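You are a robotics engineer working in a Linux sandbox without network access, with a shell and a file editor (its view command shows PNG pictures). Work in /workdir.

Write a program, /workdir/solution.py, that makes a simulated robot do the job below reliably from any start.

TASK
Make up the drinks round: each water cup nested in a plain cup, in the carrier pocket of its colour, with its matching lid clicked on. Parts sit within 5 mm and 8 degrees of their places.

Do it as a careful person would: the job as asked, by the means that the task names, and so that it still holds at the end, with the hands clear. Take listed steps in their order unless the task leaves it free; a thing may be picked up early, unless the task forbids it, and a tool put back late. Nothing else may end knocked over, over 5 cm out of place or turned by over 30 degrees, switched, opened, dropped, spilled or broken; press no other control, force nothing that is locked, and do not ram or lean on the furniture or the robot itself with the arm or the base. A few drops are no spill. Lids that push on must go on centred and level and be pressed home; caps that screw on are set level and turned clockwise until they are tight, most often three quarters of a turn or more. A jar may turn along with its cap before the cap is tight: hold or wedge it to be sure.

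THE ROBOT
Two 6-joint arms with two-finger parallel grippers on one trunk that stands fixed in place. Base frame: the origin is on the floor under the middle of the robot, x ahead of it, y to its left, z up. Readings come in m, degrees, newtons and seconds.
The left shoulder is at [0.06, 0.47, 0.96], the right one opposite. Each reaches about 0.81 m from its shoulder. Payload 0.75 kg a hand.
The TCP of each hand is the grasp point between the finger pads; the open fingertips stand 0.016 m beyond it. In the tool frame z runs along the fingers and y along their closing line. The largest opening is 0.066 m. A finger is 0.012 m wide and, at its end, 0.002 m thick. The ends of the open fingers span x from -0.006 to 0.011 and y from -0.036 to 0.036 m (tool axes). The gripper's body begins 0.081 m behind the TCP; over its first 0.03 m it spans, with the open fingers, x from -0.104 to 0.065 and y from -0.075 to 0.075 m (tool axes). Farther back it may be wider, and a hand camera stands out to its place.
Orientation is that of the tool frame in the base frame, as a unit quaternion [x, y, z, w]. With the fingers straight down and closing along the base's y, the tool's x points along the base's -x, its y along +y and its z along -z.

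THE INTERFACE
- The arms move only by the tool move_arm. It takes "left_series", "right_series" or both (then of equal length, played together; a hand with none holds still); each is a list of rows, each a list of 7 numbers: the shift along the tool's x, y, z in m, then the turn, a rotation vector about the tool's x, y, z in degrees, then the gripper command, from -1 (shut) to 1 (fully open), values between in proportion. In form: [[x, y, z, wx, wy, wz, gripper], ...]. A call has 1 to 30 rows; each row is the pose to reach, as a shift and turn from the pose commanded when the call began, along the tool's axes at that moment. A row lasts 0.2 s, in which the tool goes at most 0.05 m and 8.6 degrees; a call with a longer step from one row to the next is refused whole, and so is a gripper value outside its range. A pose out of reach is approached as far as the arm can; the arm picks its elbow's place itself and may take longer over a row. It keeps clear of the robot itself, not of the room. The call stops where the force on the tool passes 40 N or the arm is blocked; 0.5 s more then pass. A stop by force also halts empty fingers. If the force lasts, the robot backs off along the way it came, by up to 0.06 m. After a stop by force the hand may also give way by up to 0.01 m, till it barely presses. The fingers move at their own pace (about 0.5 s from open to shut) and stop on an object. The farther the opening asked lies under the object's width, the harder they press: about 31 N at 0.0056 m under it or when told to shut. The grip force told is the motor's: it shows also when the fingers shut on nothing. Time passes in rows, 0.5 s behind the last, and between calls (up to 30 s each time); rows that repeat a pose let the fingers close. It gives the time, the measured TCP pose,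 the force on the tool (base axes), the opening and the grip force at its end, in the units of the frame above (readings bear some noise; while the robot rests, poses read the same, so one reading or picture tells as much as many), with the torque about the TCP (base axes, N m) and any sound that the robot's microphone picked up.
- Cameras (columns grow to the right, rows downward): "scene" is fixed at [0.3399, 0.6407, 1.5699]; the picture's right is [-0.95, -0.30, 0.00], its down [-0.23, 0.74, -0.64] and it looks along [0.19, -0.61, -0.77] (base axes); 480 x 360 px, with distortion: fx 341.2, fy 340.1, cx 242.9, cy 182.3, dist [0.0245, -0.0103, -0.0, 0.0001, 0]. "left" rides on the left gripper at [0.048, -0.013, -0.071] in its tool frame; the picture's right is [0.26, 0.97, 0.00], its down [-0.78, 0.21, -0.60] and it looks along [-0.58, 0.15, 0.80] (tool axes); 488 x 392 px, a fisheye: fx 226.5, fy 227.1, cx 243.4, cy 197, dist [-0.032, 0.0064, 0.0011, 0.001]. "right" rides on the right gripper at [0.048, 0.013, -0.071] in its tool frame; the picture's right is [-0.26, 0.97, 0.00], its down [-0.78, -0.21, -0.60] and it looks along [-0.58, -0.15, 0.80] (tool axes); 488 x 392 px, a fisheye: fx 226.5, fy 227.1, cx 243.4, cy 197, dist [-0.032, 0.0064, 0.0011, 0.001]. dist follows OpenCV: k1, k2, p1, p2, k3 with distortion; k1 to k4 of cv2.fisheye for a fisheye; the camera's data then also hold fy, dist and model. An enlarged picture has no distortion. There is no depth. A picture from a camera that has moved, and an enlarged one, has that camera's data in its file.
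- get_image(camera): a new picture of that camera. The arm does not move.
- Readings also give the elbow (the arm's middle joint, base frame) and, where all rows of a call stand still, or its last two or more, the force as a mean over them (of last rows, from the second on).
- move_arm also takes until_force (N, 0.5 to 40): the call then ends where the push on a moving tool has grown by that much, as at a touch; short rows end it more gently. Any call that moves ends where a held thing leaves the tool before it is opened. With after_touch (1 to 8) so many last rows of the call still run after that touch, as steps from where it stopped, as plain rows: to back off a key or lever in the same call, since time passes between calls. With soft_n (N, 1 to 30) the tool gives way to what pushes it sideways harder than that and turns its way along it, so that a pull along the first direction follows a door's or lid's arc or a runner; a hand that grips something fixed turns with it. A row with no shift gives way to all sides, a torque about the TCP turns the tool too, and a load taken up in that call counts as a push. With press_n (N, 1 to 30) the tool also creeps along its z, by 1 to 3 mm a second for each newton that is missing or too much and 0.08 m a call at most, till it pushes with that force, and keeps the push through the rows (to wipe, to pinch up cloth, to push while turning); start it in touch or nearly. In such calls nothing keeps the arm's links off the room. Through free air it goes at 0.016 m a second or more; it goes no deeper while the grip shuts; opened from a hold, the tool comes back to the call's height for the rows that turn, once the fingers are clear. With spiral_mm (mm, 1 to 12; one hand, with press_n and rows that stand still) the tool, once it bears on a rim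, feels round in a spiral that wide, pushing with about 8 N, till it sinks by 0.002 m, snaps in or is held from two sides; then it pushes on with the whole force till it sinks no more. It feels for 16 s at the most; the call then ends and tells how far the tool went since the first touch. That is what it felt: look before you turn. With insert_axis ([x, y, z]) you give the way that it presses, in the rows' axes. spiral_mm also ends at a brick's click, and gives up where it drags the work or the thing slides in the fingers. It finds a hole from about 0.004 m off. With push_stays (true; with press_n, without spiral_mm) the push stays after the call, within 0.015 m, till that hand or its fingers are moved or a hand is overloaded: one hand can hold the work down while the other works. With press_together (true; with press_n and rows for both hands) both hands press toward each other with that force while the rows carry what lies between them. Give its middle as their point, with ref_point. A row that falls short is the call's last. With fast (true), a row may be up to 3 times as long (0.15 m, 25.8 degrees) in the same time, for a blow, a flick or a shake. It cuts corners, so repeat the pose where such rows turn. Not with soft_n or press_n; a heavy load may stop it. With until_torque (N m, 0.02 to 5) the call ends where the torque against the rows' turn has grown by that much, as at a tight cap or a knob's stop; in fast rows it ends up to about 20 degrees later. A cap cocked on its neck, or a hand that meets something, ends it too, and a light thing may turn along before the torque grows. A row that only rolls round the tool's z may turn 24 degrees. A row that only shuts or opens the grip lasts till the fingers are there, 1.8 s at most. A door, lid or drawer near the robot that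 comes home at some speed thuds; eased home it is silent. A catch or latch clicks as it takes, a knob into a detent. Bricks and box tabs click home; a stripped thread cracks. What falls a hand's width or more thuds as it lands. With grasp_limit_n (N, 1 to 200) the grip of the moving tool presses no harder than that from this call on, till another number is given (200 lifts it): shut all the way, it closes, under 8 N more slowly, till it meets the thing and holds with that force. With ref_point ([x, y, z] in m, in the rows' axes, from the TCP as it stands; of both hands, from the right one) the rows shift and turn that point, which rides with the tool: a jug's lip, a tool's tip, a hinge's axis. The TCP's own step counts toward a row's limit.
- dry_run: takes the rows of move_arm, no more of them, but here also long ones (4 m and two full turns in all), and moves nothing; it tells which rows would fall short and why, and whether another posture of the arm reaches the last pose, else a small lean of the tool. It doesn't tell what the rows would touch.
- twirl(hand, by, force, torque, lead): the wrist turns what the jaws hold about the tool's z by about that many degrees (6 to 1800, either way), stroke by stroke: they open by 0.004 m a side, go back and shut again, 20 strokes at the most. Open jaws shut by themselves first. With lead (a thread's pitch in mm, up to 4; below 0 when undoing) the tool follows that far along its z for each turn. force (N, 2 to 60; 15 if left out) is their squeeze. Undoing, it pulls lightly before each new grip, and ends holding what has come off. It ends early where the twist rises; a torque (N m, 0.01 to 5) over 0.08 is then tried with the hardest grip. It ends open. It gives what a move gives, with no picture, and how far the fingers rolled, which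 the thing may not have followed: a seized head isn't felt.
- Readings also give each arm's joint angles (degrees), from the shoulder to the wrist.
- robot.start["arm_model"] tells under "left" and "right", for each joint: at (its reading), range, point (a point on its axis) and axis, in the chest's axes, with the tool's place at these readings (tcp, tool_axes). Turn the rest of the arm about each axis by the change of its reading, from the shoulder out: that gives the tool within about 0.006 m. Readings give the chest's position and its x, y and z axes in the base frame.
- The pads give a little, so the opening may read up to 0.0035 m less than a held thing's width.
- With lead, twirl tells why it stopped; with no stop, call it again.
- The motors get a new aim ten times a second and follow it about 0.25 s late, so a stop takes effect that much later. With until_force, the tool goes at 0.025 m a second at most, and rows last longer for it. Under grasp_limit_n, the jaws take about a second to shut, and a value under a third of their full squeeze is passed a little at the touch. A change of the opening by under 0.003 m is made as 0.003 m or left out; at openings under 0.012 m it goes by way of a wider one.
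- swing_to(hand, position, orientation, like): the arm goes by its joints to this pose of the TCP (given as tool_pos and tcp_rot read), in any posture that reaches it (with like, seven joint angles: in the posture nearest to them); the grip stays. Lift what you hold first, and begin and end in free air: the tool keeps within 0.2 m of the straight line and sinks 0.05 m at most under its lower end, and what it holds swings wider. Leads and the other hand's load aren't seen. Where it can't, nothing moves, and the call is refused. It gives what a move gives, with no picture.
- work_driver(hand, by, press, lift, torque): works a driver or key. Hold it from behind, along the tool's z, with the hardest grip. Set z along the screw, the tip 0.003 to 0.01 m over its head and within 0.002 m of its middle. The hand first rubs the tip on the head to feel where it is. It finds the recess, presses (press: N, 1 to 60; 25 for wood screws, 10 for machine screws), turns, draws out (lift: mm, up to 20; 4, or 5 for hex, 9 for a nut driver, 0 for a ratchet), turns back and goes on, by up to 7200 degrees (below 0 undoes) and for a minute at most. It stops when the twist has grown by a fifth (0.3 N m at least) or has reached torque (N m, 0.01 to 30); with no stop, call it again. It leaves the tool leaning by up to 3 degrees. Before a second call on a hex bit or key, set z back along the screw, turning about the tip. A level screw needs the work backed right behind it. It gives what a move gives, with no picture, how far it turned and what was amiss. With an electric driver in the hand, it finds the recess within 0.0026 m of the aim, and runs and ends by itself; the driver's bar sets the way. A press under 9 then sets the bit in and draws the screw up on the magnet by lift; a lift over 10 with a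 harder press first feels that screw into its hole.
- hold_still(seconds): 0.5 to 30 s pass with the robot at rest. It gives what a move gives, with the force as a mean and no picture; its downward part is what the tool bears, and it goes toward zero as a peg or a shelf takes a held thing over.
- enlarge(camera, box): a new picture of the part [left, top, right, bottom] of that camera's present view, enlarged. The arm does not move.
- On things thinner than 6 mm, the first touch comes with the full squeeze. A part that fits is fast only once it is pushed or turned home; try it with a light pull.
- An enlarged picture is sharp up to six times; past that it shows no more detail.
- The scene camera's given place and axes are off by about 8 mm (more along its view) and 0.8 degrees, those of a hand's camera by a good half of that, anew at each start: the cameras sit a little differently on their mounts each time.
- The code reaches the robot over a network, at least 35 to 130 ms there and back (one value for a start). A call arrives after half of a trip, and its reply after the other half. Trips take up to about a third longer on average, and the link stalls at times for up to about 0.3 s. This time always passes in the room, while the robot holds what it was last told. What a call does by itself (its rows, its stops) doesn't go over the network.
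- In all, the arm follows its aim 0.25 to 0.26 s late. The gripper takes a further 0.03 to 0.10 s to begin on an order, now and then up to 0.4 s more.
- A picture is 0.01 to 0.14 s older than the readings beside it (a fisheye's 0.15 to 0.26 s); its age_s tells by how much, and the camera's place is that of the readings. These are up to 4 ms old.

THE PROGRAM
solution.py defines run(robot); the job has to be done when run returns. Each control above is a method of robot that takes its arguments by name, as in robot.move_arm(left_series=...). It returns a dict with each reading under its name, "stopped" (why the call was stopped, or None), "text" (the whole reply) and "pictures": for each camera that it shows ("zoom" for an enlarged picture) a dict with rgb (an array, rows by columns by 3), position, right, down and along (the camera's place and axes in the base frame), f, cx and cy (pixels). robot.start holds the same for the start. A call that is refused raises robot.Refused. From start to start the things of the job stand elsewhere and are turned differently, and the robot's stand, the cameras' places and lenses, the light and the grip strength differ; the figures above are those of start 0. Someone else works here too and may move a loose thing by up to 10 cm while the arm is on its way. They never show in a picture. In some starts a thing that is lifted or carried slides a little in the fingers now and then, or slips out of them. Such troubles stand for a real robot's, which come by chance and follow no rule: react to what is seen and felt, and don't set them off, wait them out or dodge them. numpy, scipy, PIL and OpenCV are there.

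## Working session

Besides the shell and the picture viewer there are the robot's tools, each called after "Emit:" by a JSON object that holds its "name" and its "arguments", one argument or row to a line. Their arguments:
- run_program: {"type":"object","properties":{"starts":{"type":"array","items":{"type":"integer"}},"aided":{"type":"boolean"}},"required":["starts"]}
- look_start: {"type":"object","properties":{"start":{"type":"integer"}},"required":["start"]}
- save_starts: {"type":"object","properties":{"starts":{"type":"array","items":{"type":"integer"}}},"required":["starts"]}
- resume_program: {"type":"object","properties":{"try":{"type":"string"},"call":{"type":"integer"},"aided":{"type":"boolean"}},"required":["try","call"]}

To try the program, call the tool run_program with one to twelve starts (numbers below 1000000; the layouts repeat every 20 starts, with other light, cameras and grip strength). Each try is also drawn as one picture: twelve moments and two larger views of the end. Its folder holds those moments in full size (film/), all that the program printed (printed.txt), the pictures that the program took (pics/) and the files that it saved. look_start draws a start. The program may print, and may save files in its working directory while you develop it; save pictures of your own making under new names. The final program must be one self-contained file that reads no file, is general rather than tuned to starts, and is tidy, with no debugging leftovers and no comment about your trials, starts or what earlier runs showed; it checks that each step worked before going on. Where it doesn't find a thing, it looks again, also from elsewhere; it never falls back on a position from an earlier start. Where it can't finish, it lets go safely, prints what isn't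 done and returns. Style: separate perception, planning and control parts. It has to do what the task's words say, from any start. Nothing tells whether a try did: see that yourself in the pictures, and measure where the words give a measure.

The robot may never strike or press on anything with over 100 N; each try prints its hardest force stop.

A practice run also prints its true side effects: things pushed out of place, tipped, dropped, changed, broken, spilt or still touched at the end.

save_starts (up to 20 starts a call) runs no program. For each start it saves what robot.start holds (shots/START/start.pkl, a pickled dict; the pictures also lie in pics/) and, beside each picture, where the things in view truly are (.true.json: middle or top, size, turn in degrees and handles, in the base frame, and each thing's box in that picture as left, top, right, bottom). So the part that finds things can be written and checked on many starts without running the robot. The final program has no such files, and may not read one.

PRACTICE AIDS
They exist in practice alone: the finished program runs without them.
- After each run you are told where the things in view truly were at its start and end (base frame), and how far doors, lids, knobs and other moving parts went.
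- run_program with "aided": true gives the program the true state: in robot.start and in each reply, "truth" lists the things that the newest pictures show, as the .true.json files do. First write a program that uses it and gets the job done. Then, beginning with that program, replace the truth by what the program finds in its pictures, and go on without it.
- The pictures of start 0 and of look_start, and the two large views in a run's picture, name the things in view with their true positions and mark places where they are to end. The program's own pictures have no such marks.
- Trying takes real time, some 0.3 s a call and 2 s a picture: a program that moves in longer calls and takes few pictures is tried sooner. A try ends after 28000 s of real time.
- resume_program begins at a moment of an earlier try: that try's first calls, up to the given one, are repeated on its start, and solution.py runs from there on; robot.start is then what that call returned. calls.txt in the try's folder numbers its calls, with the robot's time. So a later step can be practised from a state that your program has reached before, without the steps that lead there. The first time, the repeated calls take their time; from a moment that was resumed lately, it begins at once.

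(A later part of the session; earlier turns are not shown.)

View /workdir/runs/039_start64/film.png

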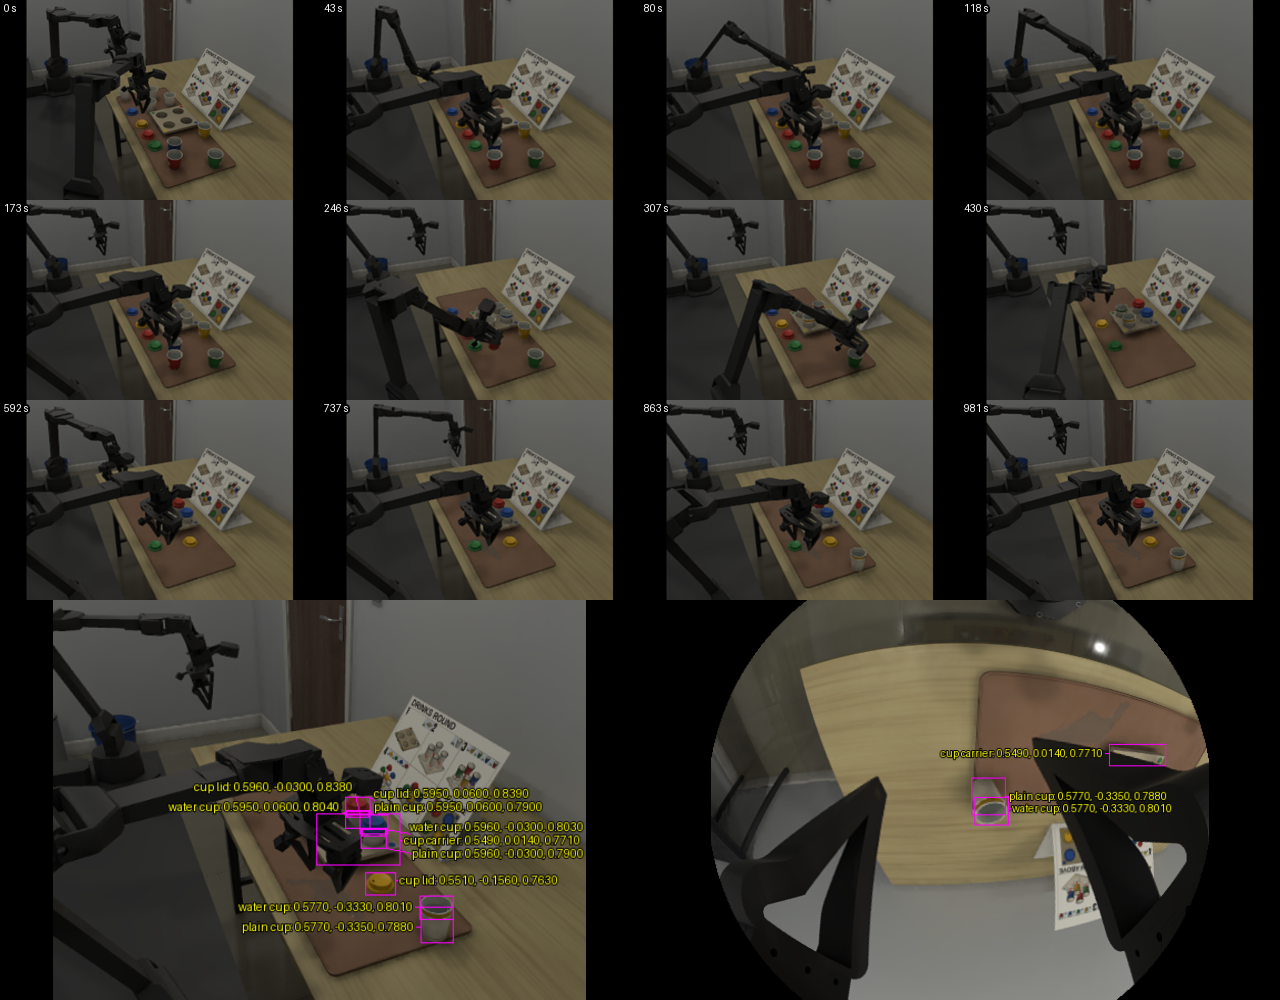

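View /workdir/runs/039_start67/film.png

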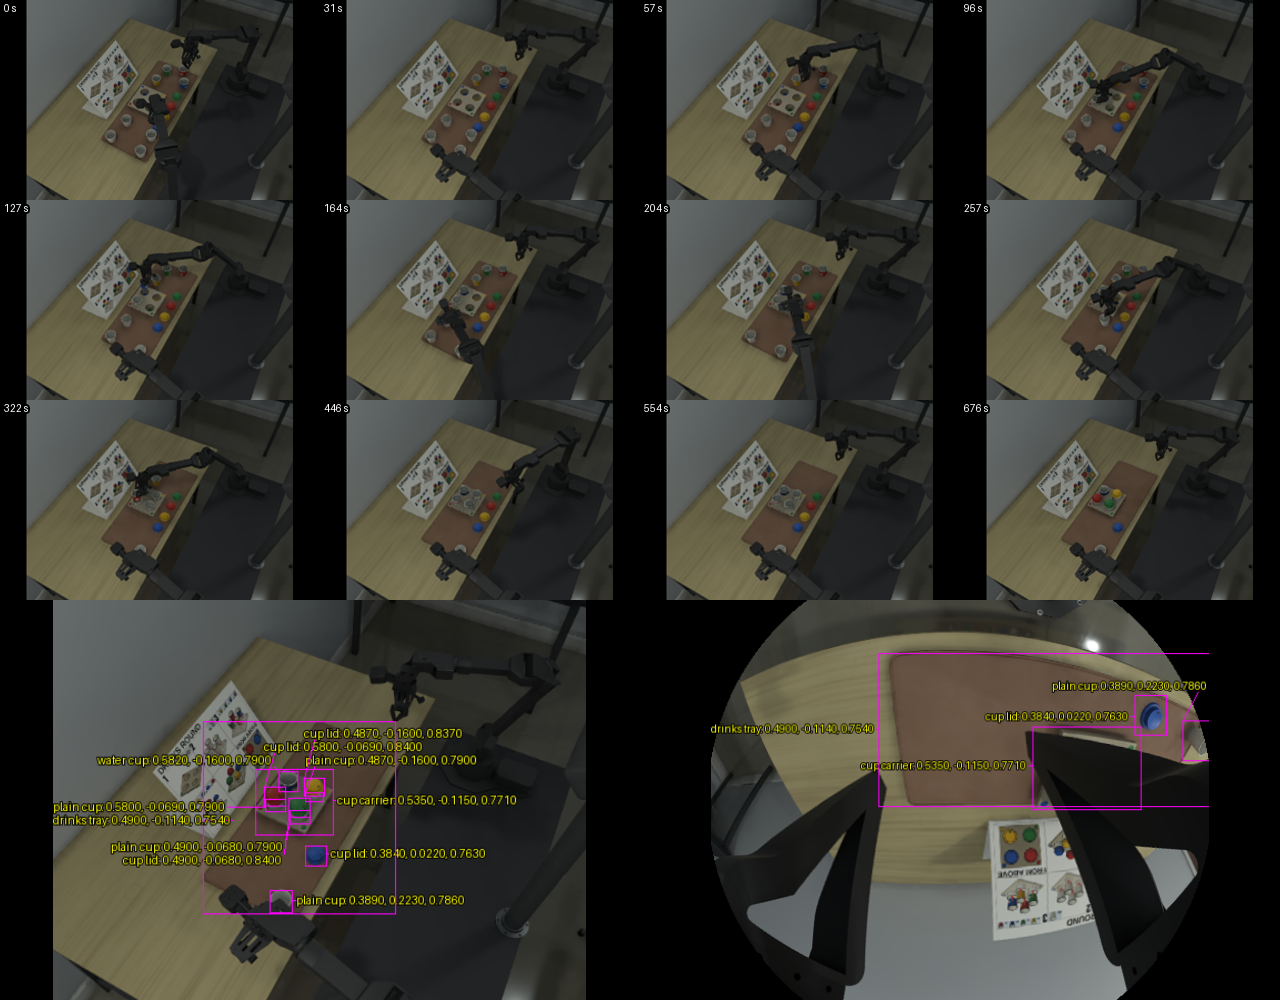

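```bash
cd /workdir && ls runs/039_start64 && head -c 1500 runs/039_start64/calls.txt && ls runs/039_start64/pics | head -5; cat dev/wrap.py; cat dev/build.py
```

```text
calls.txt
film
film.png
pics
printed.txt
solution.py
1 0.8 s swing_to
2 4.2 s move_arm
3 5.0 s swing_to
4 8.3 s move_arm
5 8.4 s get_image
6 12.8 s move_arm
7 16.4 s move_arm
8 16.4 s get_image
9 20.5 s move_arm
10 20.5 s get_image
11 23.7 s move_arm
12 23.8 s get_image
13 27.2 s move_arm
14 30.0 s move_arm
15 30.0 s get_image
16 35.1 s move_arm
17 35.2 s get_image
18 38.5 s move_arm
19 38.6 s get_image
20 40.0 s move_arm
21 40.1 s get_image
22 42.6 s move_arm
23 44.0 s move_arm
24 45.4 s move_arm
25 45.4 s get_image
26 47.9 s move_arm
27 50.9 s move_arm
28 50.9 s get_image
29 51.8 s swing_to
30 56.8 s move_arm
31 56.9 s get_image
32 59.8 s move_arm
33 59.9 s get_image
34 62.4 s move_arm
35 63.7 s move_arm
36 65.5 s move_arm
37 67.7 s move_arm
38 70.7 s move_arm
39 70.7 s get_image
40 73.7 s move_arm
41 73.7 s get_image
42 77.2 s move_arm
43 77.3 s get_image
44 79.8 s move_arm
45 79.8 s get_image
46 82.2 s move_arm
47 85.2 s move_arm
48 85.2 s get_image
49 86.1 s swing_to
50 88.7 s move_arm
51 88.8 s get_image
52 91.9 s move_arm
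53 91.9 s get_image
54 94.6 s move_arm
55 96.8 s move_arm
56 98.9 s move_arm
57 101.9 s move_arm
58 102.0 s get_image
59 105.3 s move_arm
60 105.4 s get_image
61 108.9 s move_arm
62 109.0 s get_image
63 111.6 s move_arm
64 112.9 s move_arm
65 113.0 s get_image
66 115.5 s move_arm
67 118.5 s move_arm
68 118.5 s get_image
69 119.5 s swing_to
70 122.9 s move_arm
71 123.0 s get_image
72 125.9 s move_arm
73 126.0 s get_image
74 128.5 s move_arm
75 130.3 s move_arm
76 132.5 s move_arm
77 135.5 s move_arm
78 1000_left.json
000_left.png
000_right.json
000_right.png
000_scene.json


# ---------------- development wrapper (not part of the final program) ----------------
import io, pickle, time, traceback, os
np.set_printoptions(precision=1, suppress=True, linewidth=220)
class _P(pickle.Pickler):
    def persistent_id(s, o):
        if isinstance(o, _Robot): return ('robot', '')
        if isinstance(o, type) and o.__name__ == 'Refused': return ('refused', '')
        if isinstance(o, type) and globals().get(o.__name__) is o and o.__module__ == Pose.__module__: return ('class', o.__name__)
class _U(pickle.Unpickler):
    robot = None
    def persistent_load(s, k): return s.robot if k[0] == 'robot' else getattr(s.robot, 'Refused', KeyError) if k[0] == 'refused' else globals()[k[1]]
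    def find_class(s, m, n): return getattr(s.robot, 'Refused', KeyError) if n == 'Refused' else super().find_class(m, n)
def _dumps(o):
    f = io.BytesIO(); _P(f).dump(o); return f.getvalue()
def _loads(b, robot=None):
    u = _U(io.BytesIO(b)); u.robot = robot; o = u.load(); job = o[0] if isinstance(o, tuple) else o
    for t in job.scene.things + [a.held for a in job.arms.values() if a.held]:
        if not hasattr(t, 'clicked'): t.clicked = False
    return o
_LOG, _LOOKS, _CALLS, _CHECK = [], [], [], {}
def _say(*a): _LOG.append(' '.join(str(x) for x in a))
_print = print
def print(*a): _say('PRINT', *a); _print(*a)
class _Robot:
    def __init__(s, r):
        s.r, s.start, s.Refused, s.n, s.truth, s.t = r, r.start, r.Refused, 0, None, 0
    def __getattr__(s, name):
        if name.startswith('__'): raise AttributeError(name)
        def call(**kw):
            s.n += 1; r = getattr(s.r, name)(**kw); s.t = r.get('time_s', s.t)
            if name == 'get_image': s.pic = r['pictures'][kw['camera']]; s.truth = r.get('truth')
            _CALLS.append((s.n, name, kw, {k: v for k, v in r.items() if k not in ('pictures', 'text')}))
            odd = {k: v for k, v in r.items() if not k.startswith(('left_', 'right_', 'chest', 'left joints allow', 'right joints allow')) and k not in ('text', 'pictures', 'truth', 'time_s', 'taken') and v is not None}
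            if odd: _say('   #%d ODD' % s.n, {k: v for k, v in odd.items() if not k.startswith('stopped in')})
            return r
        return call
def _short(t): return ''.join(w[0] for w in str(t).split()) if t.kind != 'carrier' else 'C'
def _radial(arm, v):
    a = bearing(arm.frame.p - arm.chain.shoulder); return turn(UP * -a) @ v
def _wrap(cls, name):
    def deco(f):
        g = getattr(cls, name); setattr(cls, name, lambda s, *a, **k: f(g, s, *a, **k))
    return deco
@_wrap(Arm, 'follow')
def _(g, s, path):
    q0 = s.q.copy()
    try: g(s, path)
    finally:
        d = s.frame_at(path[-1]).twist_to(s.frame)
        _say('   #%d %s move n%d err' % (s.robot.n, s.hand[0], len(path)), _radial(s, d[:3]) * 1000, _radial(s, d[3:]) / DEG, 'want', np.round((path[-1] - q0) / DEG, 2).tolist(), 'miss', np.round((s.q - path[-1]) / DEG, 2).tolist(), 'F', s.reply[s.hand + '_ft_force'])
@_wrap(Arm, 'set_fingers')
def _(g, s, o, *a):
    f = s.frame; g(s, o, *a)
    _say('   #%d fingers %.3f -> %.4f force %s drift' % (s.robot.n, o, s.opening, s.reply[s.hand + '_finger_force']), _radial(s, s.frame.p - f.p) * 1000)
@_wrap(Arm, 'push')
def _(g, s, q, f):
    g(s, q, f); d = s.frame_at(q).twist_to(s.frame)
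    _say('   #%d push %d' % (s.robot.n, f), _radial(s, d[:3]) * 1000, _radial(s, d[3:]) / DEG, 'F', _radial(s, np.array(s.reply[s.hand + '_ft_force'])), 'op', s.opening)
@_wrap(Job, 'look')
def _(g, s, arm):
    state, t0, f0, g0 = _dumps(s), time.time(), arm.body.tool(arm.q)[0], arm.grip
    try: return g(s, arm)
    finally:
        R = arm.robot; pic = dict(R.pic); pic['rgb'] = cv2.imencode('.png', np.asarray(pic['rgb']))[1]
        _LOOKS.append(dict(n=R.n, hand=arm.hand, state=state, pic=pic, truth=R.truth))
        d = f0.twist_to(arm.body.tool(arm.q)[0]); held = ''
        if arm.held:
            e = (f0 @ g0.inverse()).twist_to(f0 @ arm.grip.inverse())
            held = 'HELD %.2f sq%.3f %s %s' % (arm.held.match or 0, arm.held.squeeze, _radial(arm, e[:3]) * 1000, _radial(arm, e[3:]) / DEG)
        _say('  #%d LOOK%d %s t%.0f' % (R.n, len(_LOOKS) - 1, arm.hand[0], R.t), _radial(arm, d[:3]) * 1000, _radial(arm, d[3:]) / DEG, held,
             ' '.join('%s:%.0f' % (_short(t), 100 * t.match) for t in s.scene.things if t.match is not None),
             'MISSING %d' % len(s.scene.missing([a.held for a in s.arms.values() if a.held])) if s.scene.missing([a.held for a in s.arms.values() if a.held]) else '')
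@_wrap(Job, 'steer')
def _(g, s, arm, mark, goal, h, tol):
    g(s, arm, mark, goal, h, tol); d = goal().shifted(h * UP).twist_to(arm.frame)
    _say('  steered z%.3f' % (goal().p[2] + h), _radial(arm, d[:3]) * 1000, _radial(arm, d[3:]) / DEG, 'q', arm.q / DEG)
@_wrap(Job, 'take')
def _(g, s, p):
    _say('TAKE', p.hand, p.thing, p.thing.pose.p * 1000, 'pocket', p.pocket, 'tilt %.0f cost %.1f' % (np.degrees(np.arccos(-p.grip.R[2, 2])), p.cost)); g(s, p)
@_wrap(Job, 'deliver')
def _(g, s, p):
    t, pocket = p.thing, p.pocket; _say(' DELIVER', t); g(s, p)
    st = s.scene.stacks[pocket]
    if t in st:
        d = s.scene.seat(pocket, st.index(t)).twist_to(t.pose); _say(' SEATED', t, d[:3] * 1000, d[3:] / DEG, t.match, t.pose.p * 1000)
@_wrap(Job, 'step')
def _(g, s):
    R = s.arms['left'].robot; _CHECK[R.n] = _dumps((s, None, None)); _say('STEP at call', R.n); return g(s)
@_wrap(Job, 'recover')
def _(g, s, *a):
    s._n = getattr(s, '_n', 0) + 1
    if s._n > MAX_SETBACKS: raise RuntimeError('too many setbacks')
    return g(s, *a)
MAX_SETBACKS = 10
_run = run
def run(robot):
    R = _Robot(robot); t0 = time.time()
    try:
        if RESUME:
            R.n = RESUME[1]
            D = pickle.load(open('/workdir/runs/%s/dev.pkl' % RESUME[0], 'rb'))
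            if R.n in D['check']: job, hand, pocket = _loads(D['check'][R.n], R)
            else:
                L = [L for L in D['looks'] if L['n'] == R.n + 1][0]; job, hand, pocket = _loads(L['state'], R), L['hand'], None
            experiment(job, hand, pocket, R)
        elif 'fresh' in globals(): fresh(Job(R), R)
        else: _run(R)
    except BaseException as e:
        if type(e).__name__ in ('KeyboardInterrupt', 'SystemExit'): raise
        _say(traceback.format_exc()); _print(traceback.format_exc()[-500:])
    finally:
        _print('calls', R.n, 'looks', len(_LOOKS), 'robot time', R.t, 'wall %.0f' % (time.time() - t0))
        open('log.txt', 'w').write('\n'.join(_LOG) + '\n')
        pickle.dump(dict(looks=_LOOKS, calls=_CALLS, check=_CHECK, truth=robot.start.get('truth')), open('dev.pkl', 'wb'))
def experiment(job, hand, pocket, R):
    job.carry_out()
RESUME = None
import sys,glob
s=''.join(open(f).read() for f in sorted(glob.glob('/workdir/src/*.py')))
if sys.argv[1:2]!=['final']:
    s+=open('/workdir/dev/wrap.py').read()
    if len(sys.argv)==2: s+=open(sys.argv[1]).read()
    if len(sys.argv)>2: s+='RESUME = (%r, %s)\n'%(sys.argv[1],sys.argv[2])
    if len(sys.argv)>3: s+=open(sys.argv[3]).read()
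compile(s,'solution.py','exec');open('/workdir/solution.py','w').write(s);print(len(s.splitlines()),'lines')
```

```bash
cd /workdir && cp solution.py dev/final_v1.py && ls runs/039_start67/pics | wc -l && ls runs/039_start67/pics | head -12 && python3 dev/build.py && cat src/20_scene.py
```

```text
264
000_left.json
000_left.png
000_right.json
000_right.png
000_scene.json
000_scene.png
006_left.json
006_left.png
010_right.json
010_right.png
012_right.json
012_right.png
1998 lines
# ======================================================================================
# Perception, second part: the map of the scene, and where the hands truly are in it
# ======================================================================================

class Sighting(Edges):
    """The pixels at which some points of a thing were found, as a measurement."""

    def __init__(self, picture, points, pixels):
        self.points = np.repeat(points, 2, axis=0)
        self.offsets = (pixels - picture.pixels(points)).ravel()
        self.weights = np.full(len(self.points), 30.0)
        self.slopes = picture.slopes(self.points, np.tile(np.eye(2), (len(points), 1)))


class Body:
    """Where one hand and its camera truly are, given the joint readings and their learnt errors."""

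    # Standard deviations: joint offsets, shoulder place, tool offset, and play that comes and goes.
    PLAY = np.r_[[0.001] * 3, [0.2 * DEG] * 3]
    SPREAD = np.r_[np.array([0.7, 0.7, 0.7, 2.0, 1.5, 3.0]) * DEG, [0.002] * 3,
                   [0.0015] * 3, [0.3 * DEG] * 3, PLAY]

    def __init__(self, chain, slot):
        self.chain, self.slot = chain, slot
        self.errors = np.zeros(len(self.SPREAD))
        self.mount = None  # the camera in the tool frame
        self.aligned = False  # whether its camera has been lined up with the carrier
        self.last_view = None

    def tool(self, q):
        """The true pose of the tool, and how it depends on the errors."""
        pose, jacobian, _ = self.chain.forward(q + self.errors[:6])
        by_errors = np.hstack([jacobian, np.eye(6)[:, :3], np.kron(np.eye(2), pose.R), np.eye(6)])
        return pose.moved(by_errors[:, 6:] @ self.errors[6:]), by_errors


@dataclass
class View:
    """A picture with the state of the hand that took it."""

    picture: Picture
    body: Body
    q: np.ndarray
    held: list

    @property
    def tool(self):
        return self.body.tool(self.q)[0]

    def aim(self):
        """Put the camera, and what the hand holds, where the hand is now believed to be."""
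        camera = self.tool @ self.body.mount
        for thing in self.held:
            thing.pose = camera @ self.picture.pose.inverse() @ thing.pose
        self.picture.pose = camera

    def sees_well(self, thing):
        """Whether the thing is near enough, and seen steeply enough, to be judged."""
        sight = self.picture.pose.p - thing.top
        distance = np.linalg.norm(sight)
        return distance < 0.15 or (distance < 0.41 and sight[2] > 0.5 * distance)


class Scene:
    """The map: the things' poses and both arms' errors, kept by one Kalman filter."""

    RANGE = 0.42  # farther things are too small in a picture to be trusted
    ON_TRAY = np.r_[0.01, 0.01, 0.0002, 0.1 * DEG, 0.1 * DEG, 4 * DEG]
    SOUGHT = ON_TRAY * [1, 1, 5, 5, 5, 1]
    IN_CARRIER = np.r_[0.002, 0.002, 0.003, 2 * DEG, 2 * DEG, 2 * DEG]
    WANDER = np.r_[0.0002, 0.0002, 0.00005, 0.03 * DEG, 0.03 * DEG, 0.1 * DEG]

    def __init__(self, chains):
        size = len(Body.SPREAD)
        self.bodies = {hand: Body(chains[hand], slice(i * size, (i + 1) * size))
                       for i, hand in enumerate(HANDS)}
        self.covariance = np.diag(np.tile(Body.SPREAD, 2) ** 2)
        self.things = []
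        self.carrier = None
        self.carrier_lost = False
        self.stacks = [[] for _ in CORNERS]  # what sits in each pocket, from the bottom up
        self.footing = []  # places where things have stood, which are therefore on the tray
        self.vacated = []  # places from which things have gone unexpectedly

    # ---- book-keeping

    @property
    def stacked(self):
        return [thing for stack in self.stacks for thing in stack]

    @property
    def loose(self):
        return [t for t in self.things if t is not self.carrier and t not in self.stacked]

    @property
    def located(self):
        return self.loose if self.carrier_lost else self.things

    def missing(self, held=()):
        """The names of the parts whose place is not known."""
        wanted = [str(part_of_stack(colour, layer)) for colour in COLOURS for layer in LAYERS]
        for name in map(str, [*self.things, *held]):
            if name in wanted:
                wanted.remove(name)
        if not self.carrier or self.carrier_lost or set(self.carrier.colour) != set(COLOURS):
            wanted.append("carrier")
        return wanted

    def add(self, thing, spread):
        size = len(self.covariance)
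        self.covariance = np.pad(self.covariance, (0, 6))
        thing.slot = slice(size, size + 6)
        self.things.append(thing)
        self.loosen(thing, spread)

    def remove(self, thing):
        keep = np.delete(np.arange(len(self.covariance)), thing.slot)
        self.covariance = self.covariance[np.ix_(keep, keep)]
        for later in self.things[self.things.index(thing) + 1:]:
            later.slot = slice(later.slot.start - 6, later.slot.stop - 6)
        self.things.remove(thing)
        for stack in self.stacks:
            if thing in stack:
                stack.remove(thing)

    def loosen(self, thing, spread):
        self.covariance[thing.slot, thing.slot] += np.diag(np.asarray(spread) ** 2)

    def group(self, thing):
        """The thing, and all that slides along with it."""
        return [thing] if thing in self.loose else [self.carrier] + self.stacked

    def allow_slide(self, thing, shift):
        """Allow for the thing having slid over the tray by about `shift`."""
        motions, group = np.zeros((len(self.covariance), 3)), self.group(thing)
        for member in group:
            motions[member.slot, :2] = np.eye(6)[:, :2] * shift
            swing = np.r_[np.cross(UP, member.pose.p - group[0].pose.p), UP]
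            motions[member.slot, 2] = swing * shift / 0.1
        self.covariance += motions @ motions.T

    def slide(self, thing, pose):
        """Carry the thing's group over to where the thing has been seen."""
        change = standing(pose.p, pose.yaw) @ standing(thing.pose.p, thing.pose.yaw).inverse()
        for member in self.group(thing):
            member.pose = change @ member.pose
        self.allow_slide(thing, 0.005)

    def seat(self, pocket, layer):
        """The pose in which that layer of a pocket's stack belongs."""
        if layer == 0:
            return self.carrier.pose @ Pose(POCKET_OFFSET * CORNERS[pocket] + SEAT_HEIGHTS[0] * UP)
        # The leaflet shows the sip holes toward the green and yellow side.
        front = sum(CORNERS[self.carrier.colour.index(colour)] for colour in ("green", "yellow"))
        seat = self.stacks[pocket][layer - 1].pose @ Pose(SEAT_HEIGHTS[layer] * UP)
        return seat.spun(bearing(self.carrier.pose.R @ front @ seat.R))

    def next_part(self, pocket):
        """The part that a pocket needs next, as it would sit there."""
        layer = len(self.stacks[pocket])
        return part_of_stack(self.carrier.colour[pocket], layer, self.seat(pocket, layer))

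    def sits_in(self, thing, pocket, layer):
        """Whether the thing is down in that layer of the pocket, and upright."""
        x, y, z = (self.seat(pocket, 0).inverse() @ thing.pose.p)
        return (math.hypot(x, y) < 0.007 and abs(z - sum(SEAT_HEIGHTS[1:layer + 1])) < 0.005
                and thing.pose.lean < 8 * DEG)

    # ---- the filter

    def begin(self, view):
        """Let the map and the hand's play loosen for what has passed since the last picture."""
        body, place = view.body, view.tool.p
        kept = 0.0
        if body.last_view is not None:
            kept = 0.9 * math.exp(-np.linalg.norm(place - body.last_view) / 0.15)
        play, body.last_view = slice(body.slot.stop - 6, body.slot.stop), place
        body.errors[-6:] *= kept
        self.covariance[play] *= kept
        self.covariance[:, play] *= kept
        self.covariance[play, play] += np.diag((1 - kept ** 2) * Body.PLAY ** 2)
        for thing in self.things:
            self.loosen(thing, self.WANDER)

    def _apply(self, view, step):
        for body in self.bodies.values():
            body.errors = body.errors + step[body.slot]
        for thing in self.things:
            thing.pose = thing.pose.moved(step[thing.slot])
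        view.aim()

    def _update(self, view, measure, reaches):
        """Fit everything at once to what `measure(reach)` finds for each thing in the picture."""
        prior, so_far = np.linalg.inv(self.covariance), np.zeros(len(self.covariance))
        for reach in reaches:
            tool, by_errors = view.body.tool(view.q)
            blocks, offsets, weights = [np.zeros((0, len(prior)))], [[]], [[]]
            for thing, edges in measure(reach):
                block = np.zeros((len(edges.points), len(prior)))
                block[:, thing.slot] = edges.jacobian(thing.pose.p)
                block[:, view.body.slot] = -edges.jacobian(tool.p) @ by_errors
                blocks.append(block)
                offsets.append(edges.offsets)
                weights.append(edges.weights)
            step, information = robust_step(np.vstack(blocks), np.concatenate(offsets),
                                            np.concatenate(weights), prior, so_far, reach)
            self._apply(view, step)
            so_far += step
        return so_far, information

    def align(self, view):
        """Line a hand's camera up for the first time, by the carrier."""
        seen = find_carrier(view.picture, [])
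        if seen is None:
            return
        if self.carrier is None:
            self.carrier = Thing("carrier", seen.colour, standing(seen.pose.p, seen.pose.yaw))
            self.add(self.carrier, self.ON_TRAY * [3, 3, 1, 1, 1, 2])
        corners = CARRIER_HALF * CORNERS + CARRIER_HEIGHT * UP
        pixels = view.picture.pixels(self._carrier_pose(seen) @ corners)

        def measure(_):
            yield self.carrier, Sighting(view.picture, self.carrier.pose @ corners, pixels)

        self._update(view, measure, (60, 20, 4))
        view.body.aligned = True

    def _carrier_pose(self, seen):
        """The pose of a sighting of the carrier, turned so that its colours agree with the map."""
        def agreement(quarters):
            colours = seen.colour[quarters:] + seen.colour[:quarters]
            same = sum(1 if a == b else -1 for a, b in zip(colours, self.carrier.colour) if a and b)
            turned_by = seen.pose.yaw + quarters * math.pi / 2 - self.carrier.pose.yaw
            return same + math.cos(turned_by) / 4

        return seen.pose.spun(max(range(4), key=agreement) * math.pi / 2)

    def track(self, view):
        """Refine the map by the picture.  Returns the things that it does not bear out."""
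        picture, doubted = view.picture, []
        near = [t for t in self.located if np.linalg.norm(t.top - picture.pose.p) < self.RANGE]

        def measure(reach):
            for thing in near:
                outline = visible_outline(picture, thing, self.located + view.held)
                if thing not in doubted and len(outline.rows):
                    yield thing, Edges(picture, outline, reach)

        for thing in self.things:
            thing.match = None
        while True:
            so_far, information = self._update(view, measure, (9, 7, 5, 4, 3, 3))
            failed = []
            for thing, edges in list(measure(3)):
                thing.match = edges.match(20)
                if edges.match(5) is not None and edges.match(5) < DOUBTFUL:
                    failed.append(thing)
            if not failed:
                self.covariance = np.linalg.inv(information)
                return doubted
            self._apply(view, -so_far)
            doubted += failed

    def follow_up(self, view, doubted):
        """Look near its old place for each thing in doubt, and give up those that have gone."""
        shifted = False
        covered = [thing for stack in self.stacks for thing in stack[:-1]]
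        for thing in sorted(doubted, key=lambda thing: thing is not self.carrier):
            stacked = thing in self.stacked
            if (thing in covered or thing.match is None or not view.sees_well(thing)
                    or (stacked and self.carrier in doubted)):
                continue
            before, gone = thing.pose, thing.match < REFUTED
            others = [t for t in self.located if stacked or t not in self.group(thing)] + view.held
            found = seek_thing(view.picture, thing, 2 * self.IN_CARRIER if stacked else self.SOUGHT,
                               others)
            shifted |= found
            if found and stacked:
                self.loosen(thing, self.IN_CARRIER)
            elif found:
                seen, thing.pose = thing.pose, before
                self.slide(thing, seen)
            elif gone and not thing.clicked:
                self.forget(thing)
        return shifted

    def forget(self, thing):
        """Note that the thing is no longer where the map has it."""
        self.vacated.append(thing.pose.p)
        if thing is self.carrier:
            self.carrier_lost = True
        elif thing in self.things:
            self.remove(thing)

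    def discover(self, view):
        """Search the picture for parts that the map lacks.  Returns whether it found any."""
        picture, missing, count = view.picture, self.missing(view.held), len(self.located)
        if self.carrier_lost:
            seen = find_carrier(picture, self.located + view.held)
            if seen is None:
                return False
            self.slide(self.carrier, self._carrier_pose(seen))
            self.carrier_lost = False
        candidates = []
        if any(name.endswith("cup") for name in missing):
            candidates += cup_candidates(picture, self.things + view.held)
        if any(name.endswith("lid") for name in missing):
            colours = [colour for colour in COLOURS if f"{colour} lid" in missing]
            candidates += lid_candidates(picture, self.things + view.held, colours)
        for thing in candidates:
            if (view.sees_well(thing) and self._is_free(thing)
                    and fit_thing(picture, thing, self.SOUGHT, self.things + view.held) > CERTAIN):
                thing.pose = standing(thing.pose.p)
                self.add(thing, self.ON_TRAY)
                self.footing.append(thing.pose.p[:2])
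        if "carrier" not in missing:
            self._search_pockets(view)
        return len(self.located) > count

    def _search_pockets(self, view):
        """A part that is missing may have come to rest in or on its own pocket."""
        for pocket, stack in enumerate(self.stacks):
            if len(stack) == len(LAYERS):
                continue
            thing = self.next_part(pocket)
            seat, others = thing.pose.p, self.things + view.held
            if (str(thing) in self.missing(view.held) and view.sees_well(thing)
                    and seek_thing(view.picture, thing, 2 * self.IN_CARRIER, others)
                    and thing.match > CERTAIN and thing.pose.p[2] > seat[2] - 0.004):
                self.add(thing, self.IN_CARRIER)
                if thing.kind == "cup":
                    stack.append(thing)

    def _is_free(self, thing):
        """Whether the map has room for a new thing of this kind at this place."""
        if np.abs(self.carrier.pose.inverse() @ thing.pose.p)[:2].max() < CARRIER_HALF + 0.015:
            return False
        return not any(np.linalg.norm((thing.pose.p - other.pose.p)[:2]) < 0.05
                       or (thing.kind == "lid" and str(other) == str(thing))
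                       for other in self.loose)

    def observe(self, view):
        """Bring the map up to date with one picture."""
        if not view.body.aligned:
            self.align(view)
        if not view.body.aligned:
            return
        shifted = self.follow_up(view, self.track(view))
        if (self.missing(view.held) and self.discover(view)) or shifted:
            self.track(view)
        for thing in self.located:
            if thing.match is not None and thing.match > CONFIRMED:
                read = read_sip_hole if thing.kind == "lid" else read_colour
                read(view.picture, thing, self.located + view.held)
        for pocket, stack in enumerate(self.stacks):
            if stack and not (stack[-1].clicked or self.sits_in(stack[-1], pocket, len(stack) - 1)):
                stack.pop()
```

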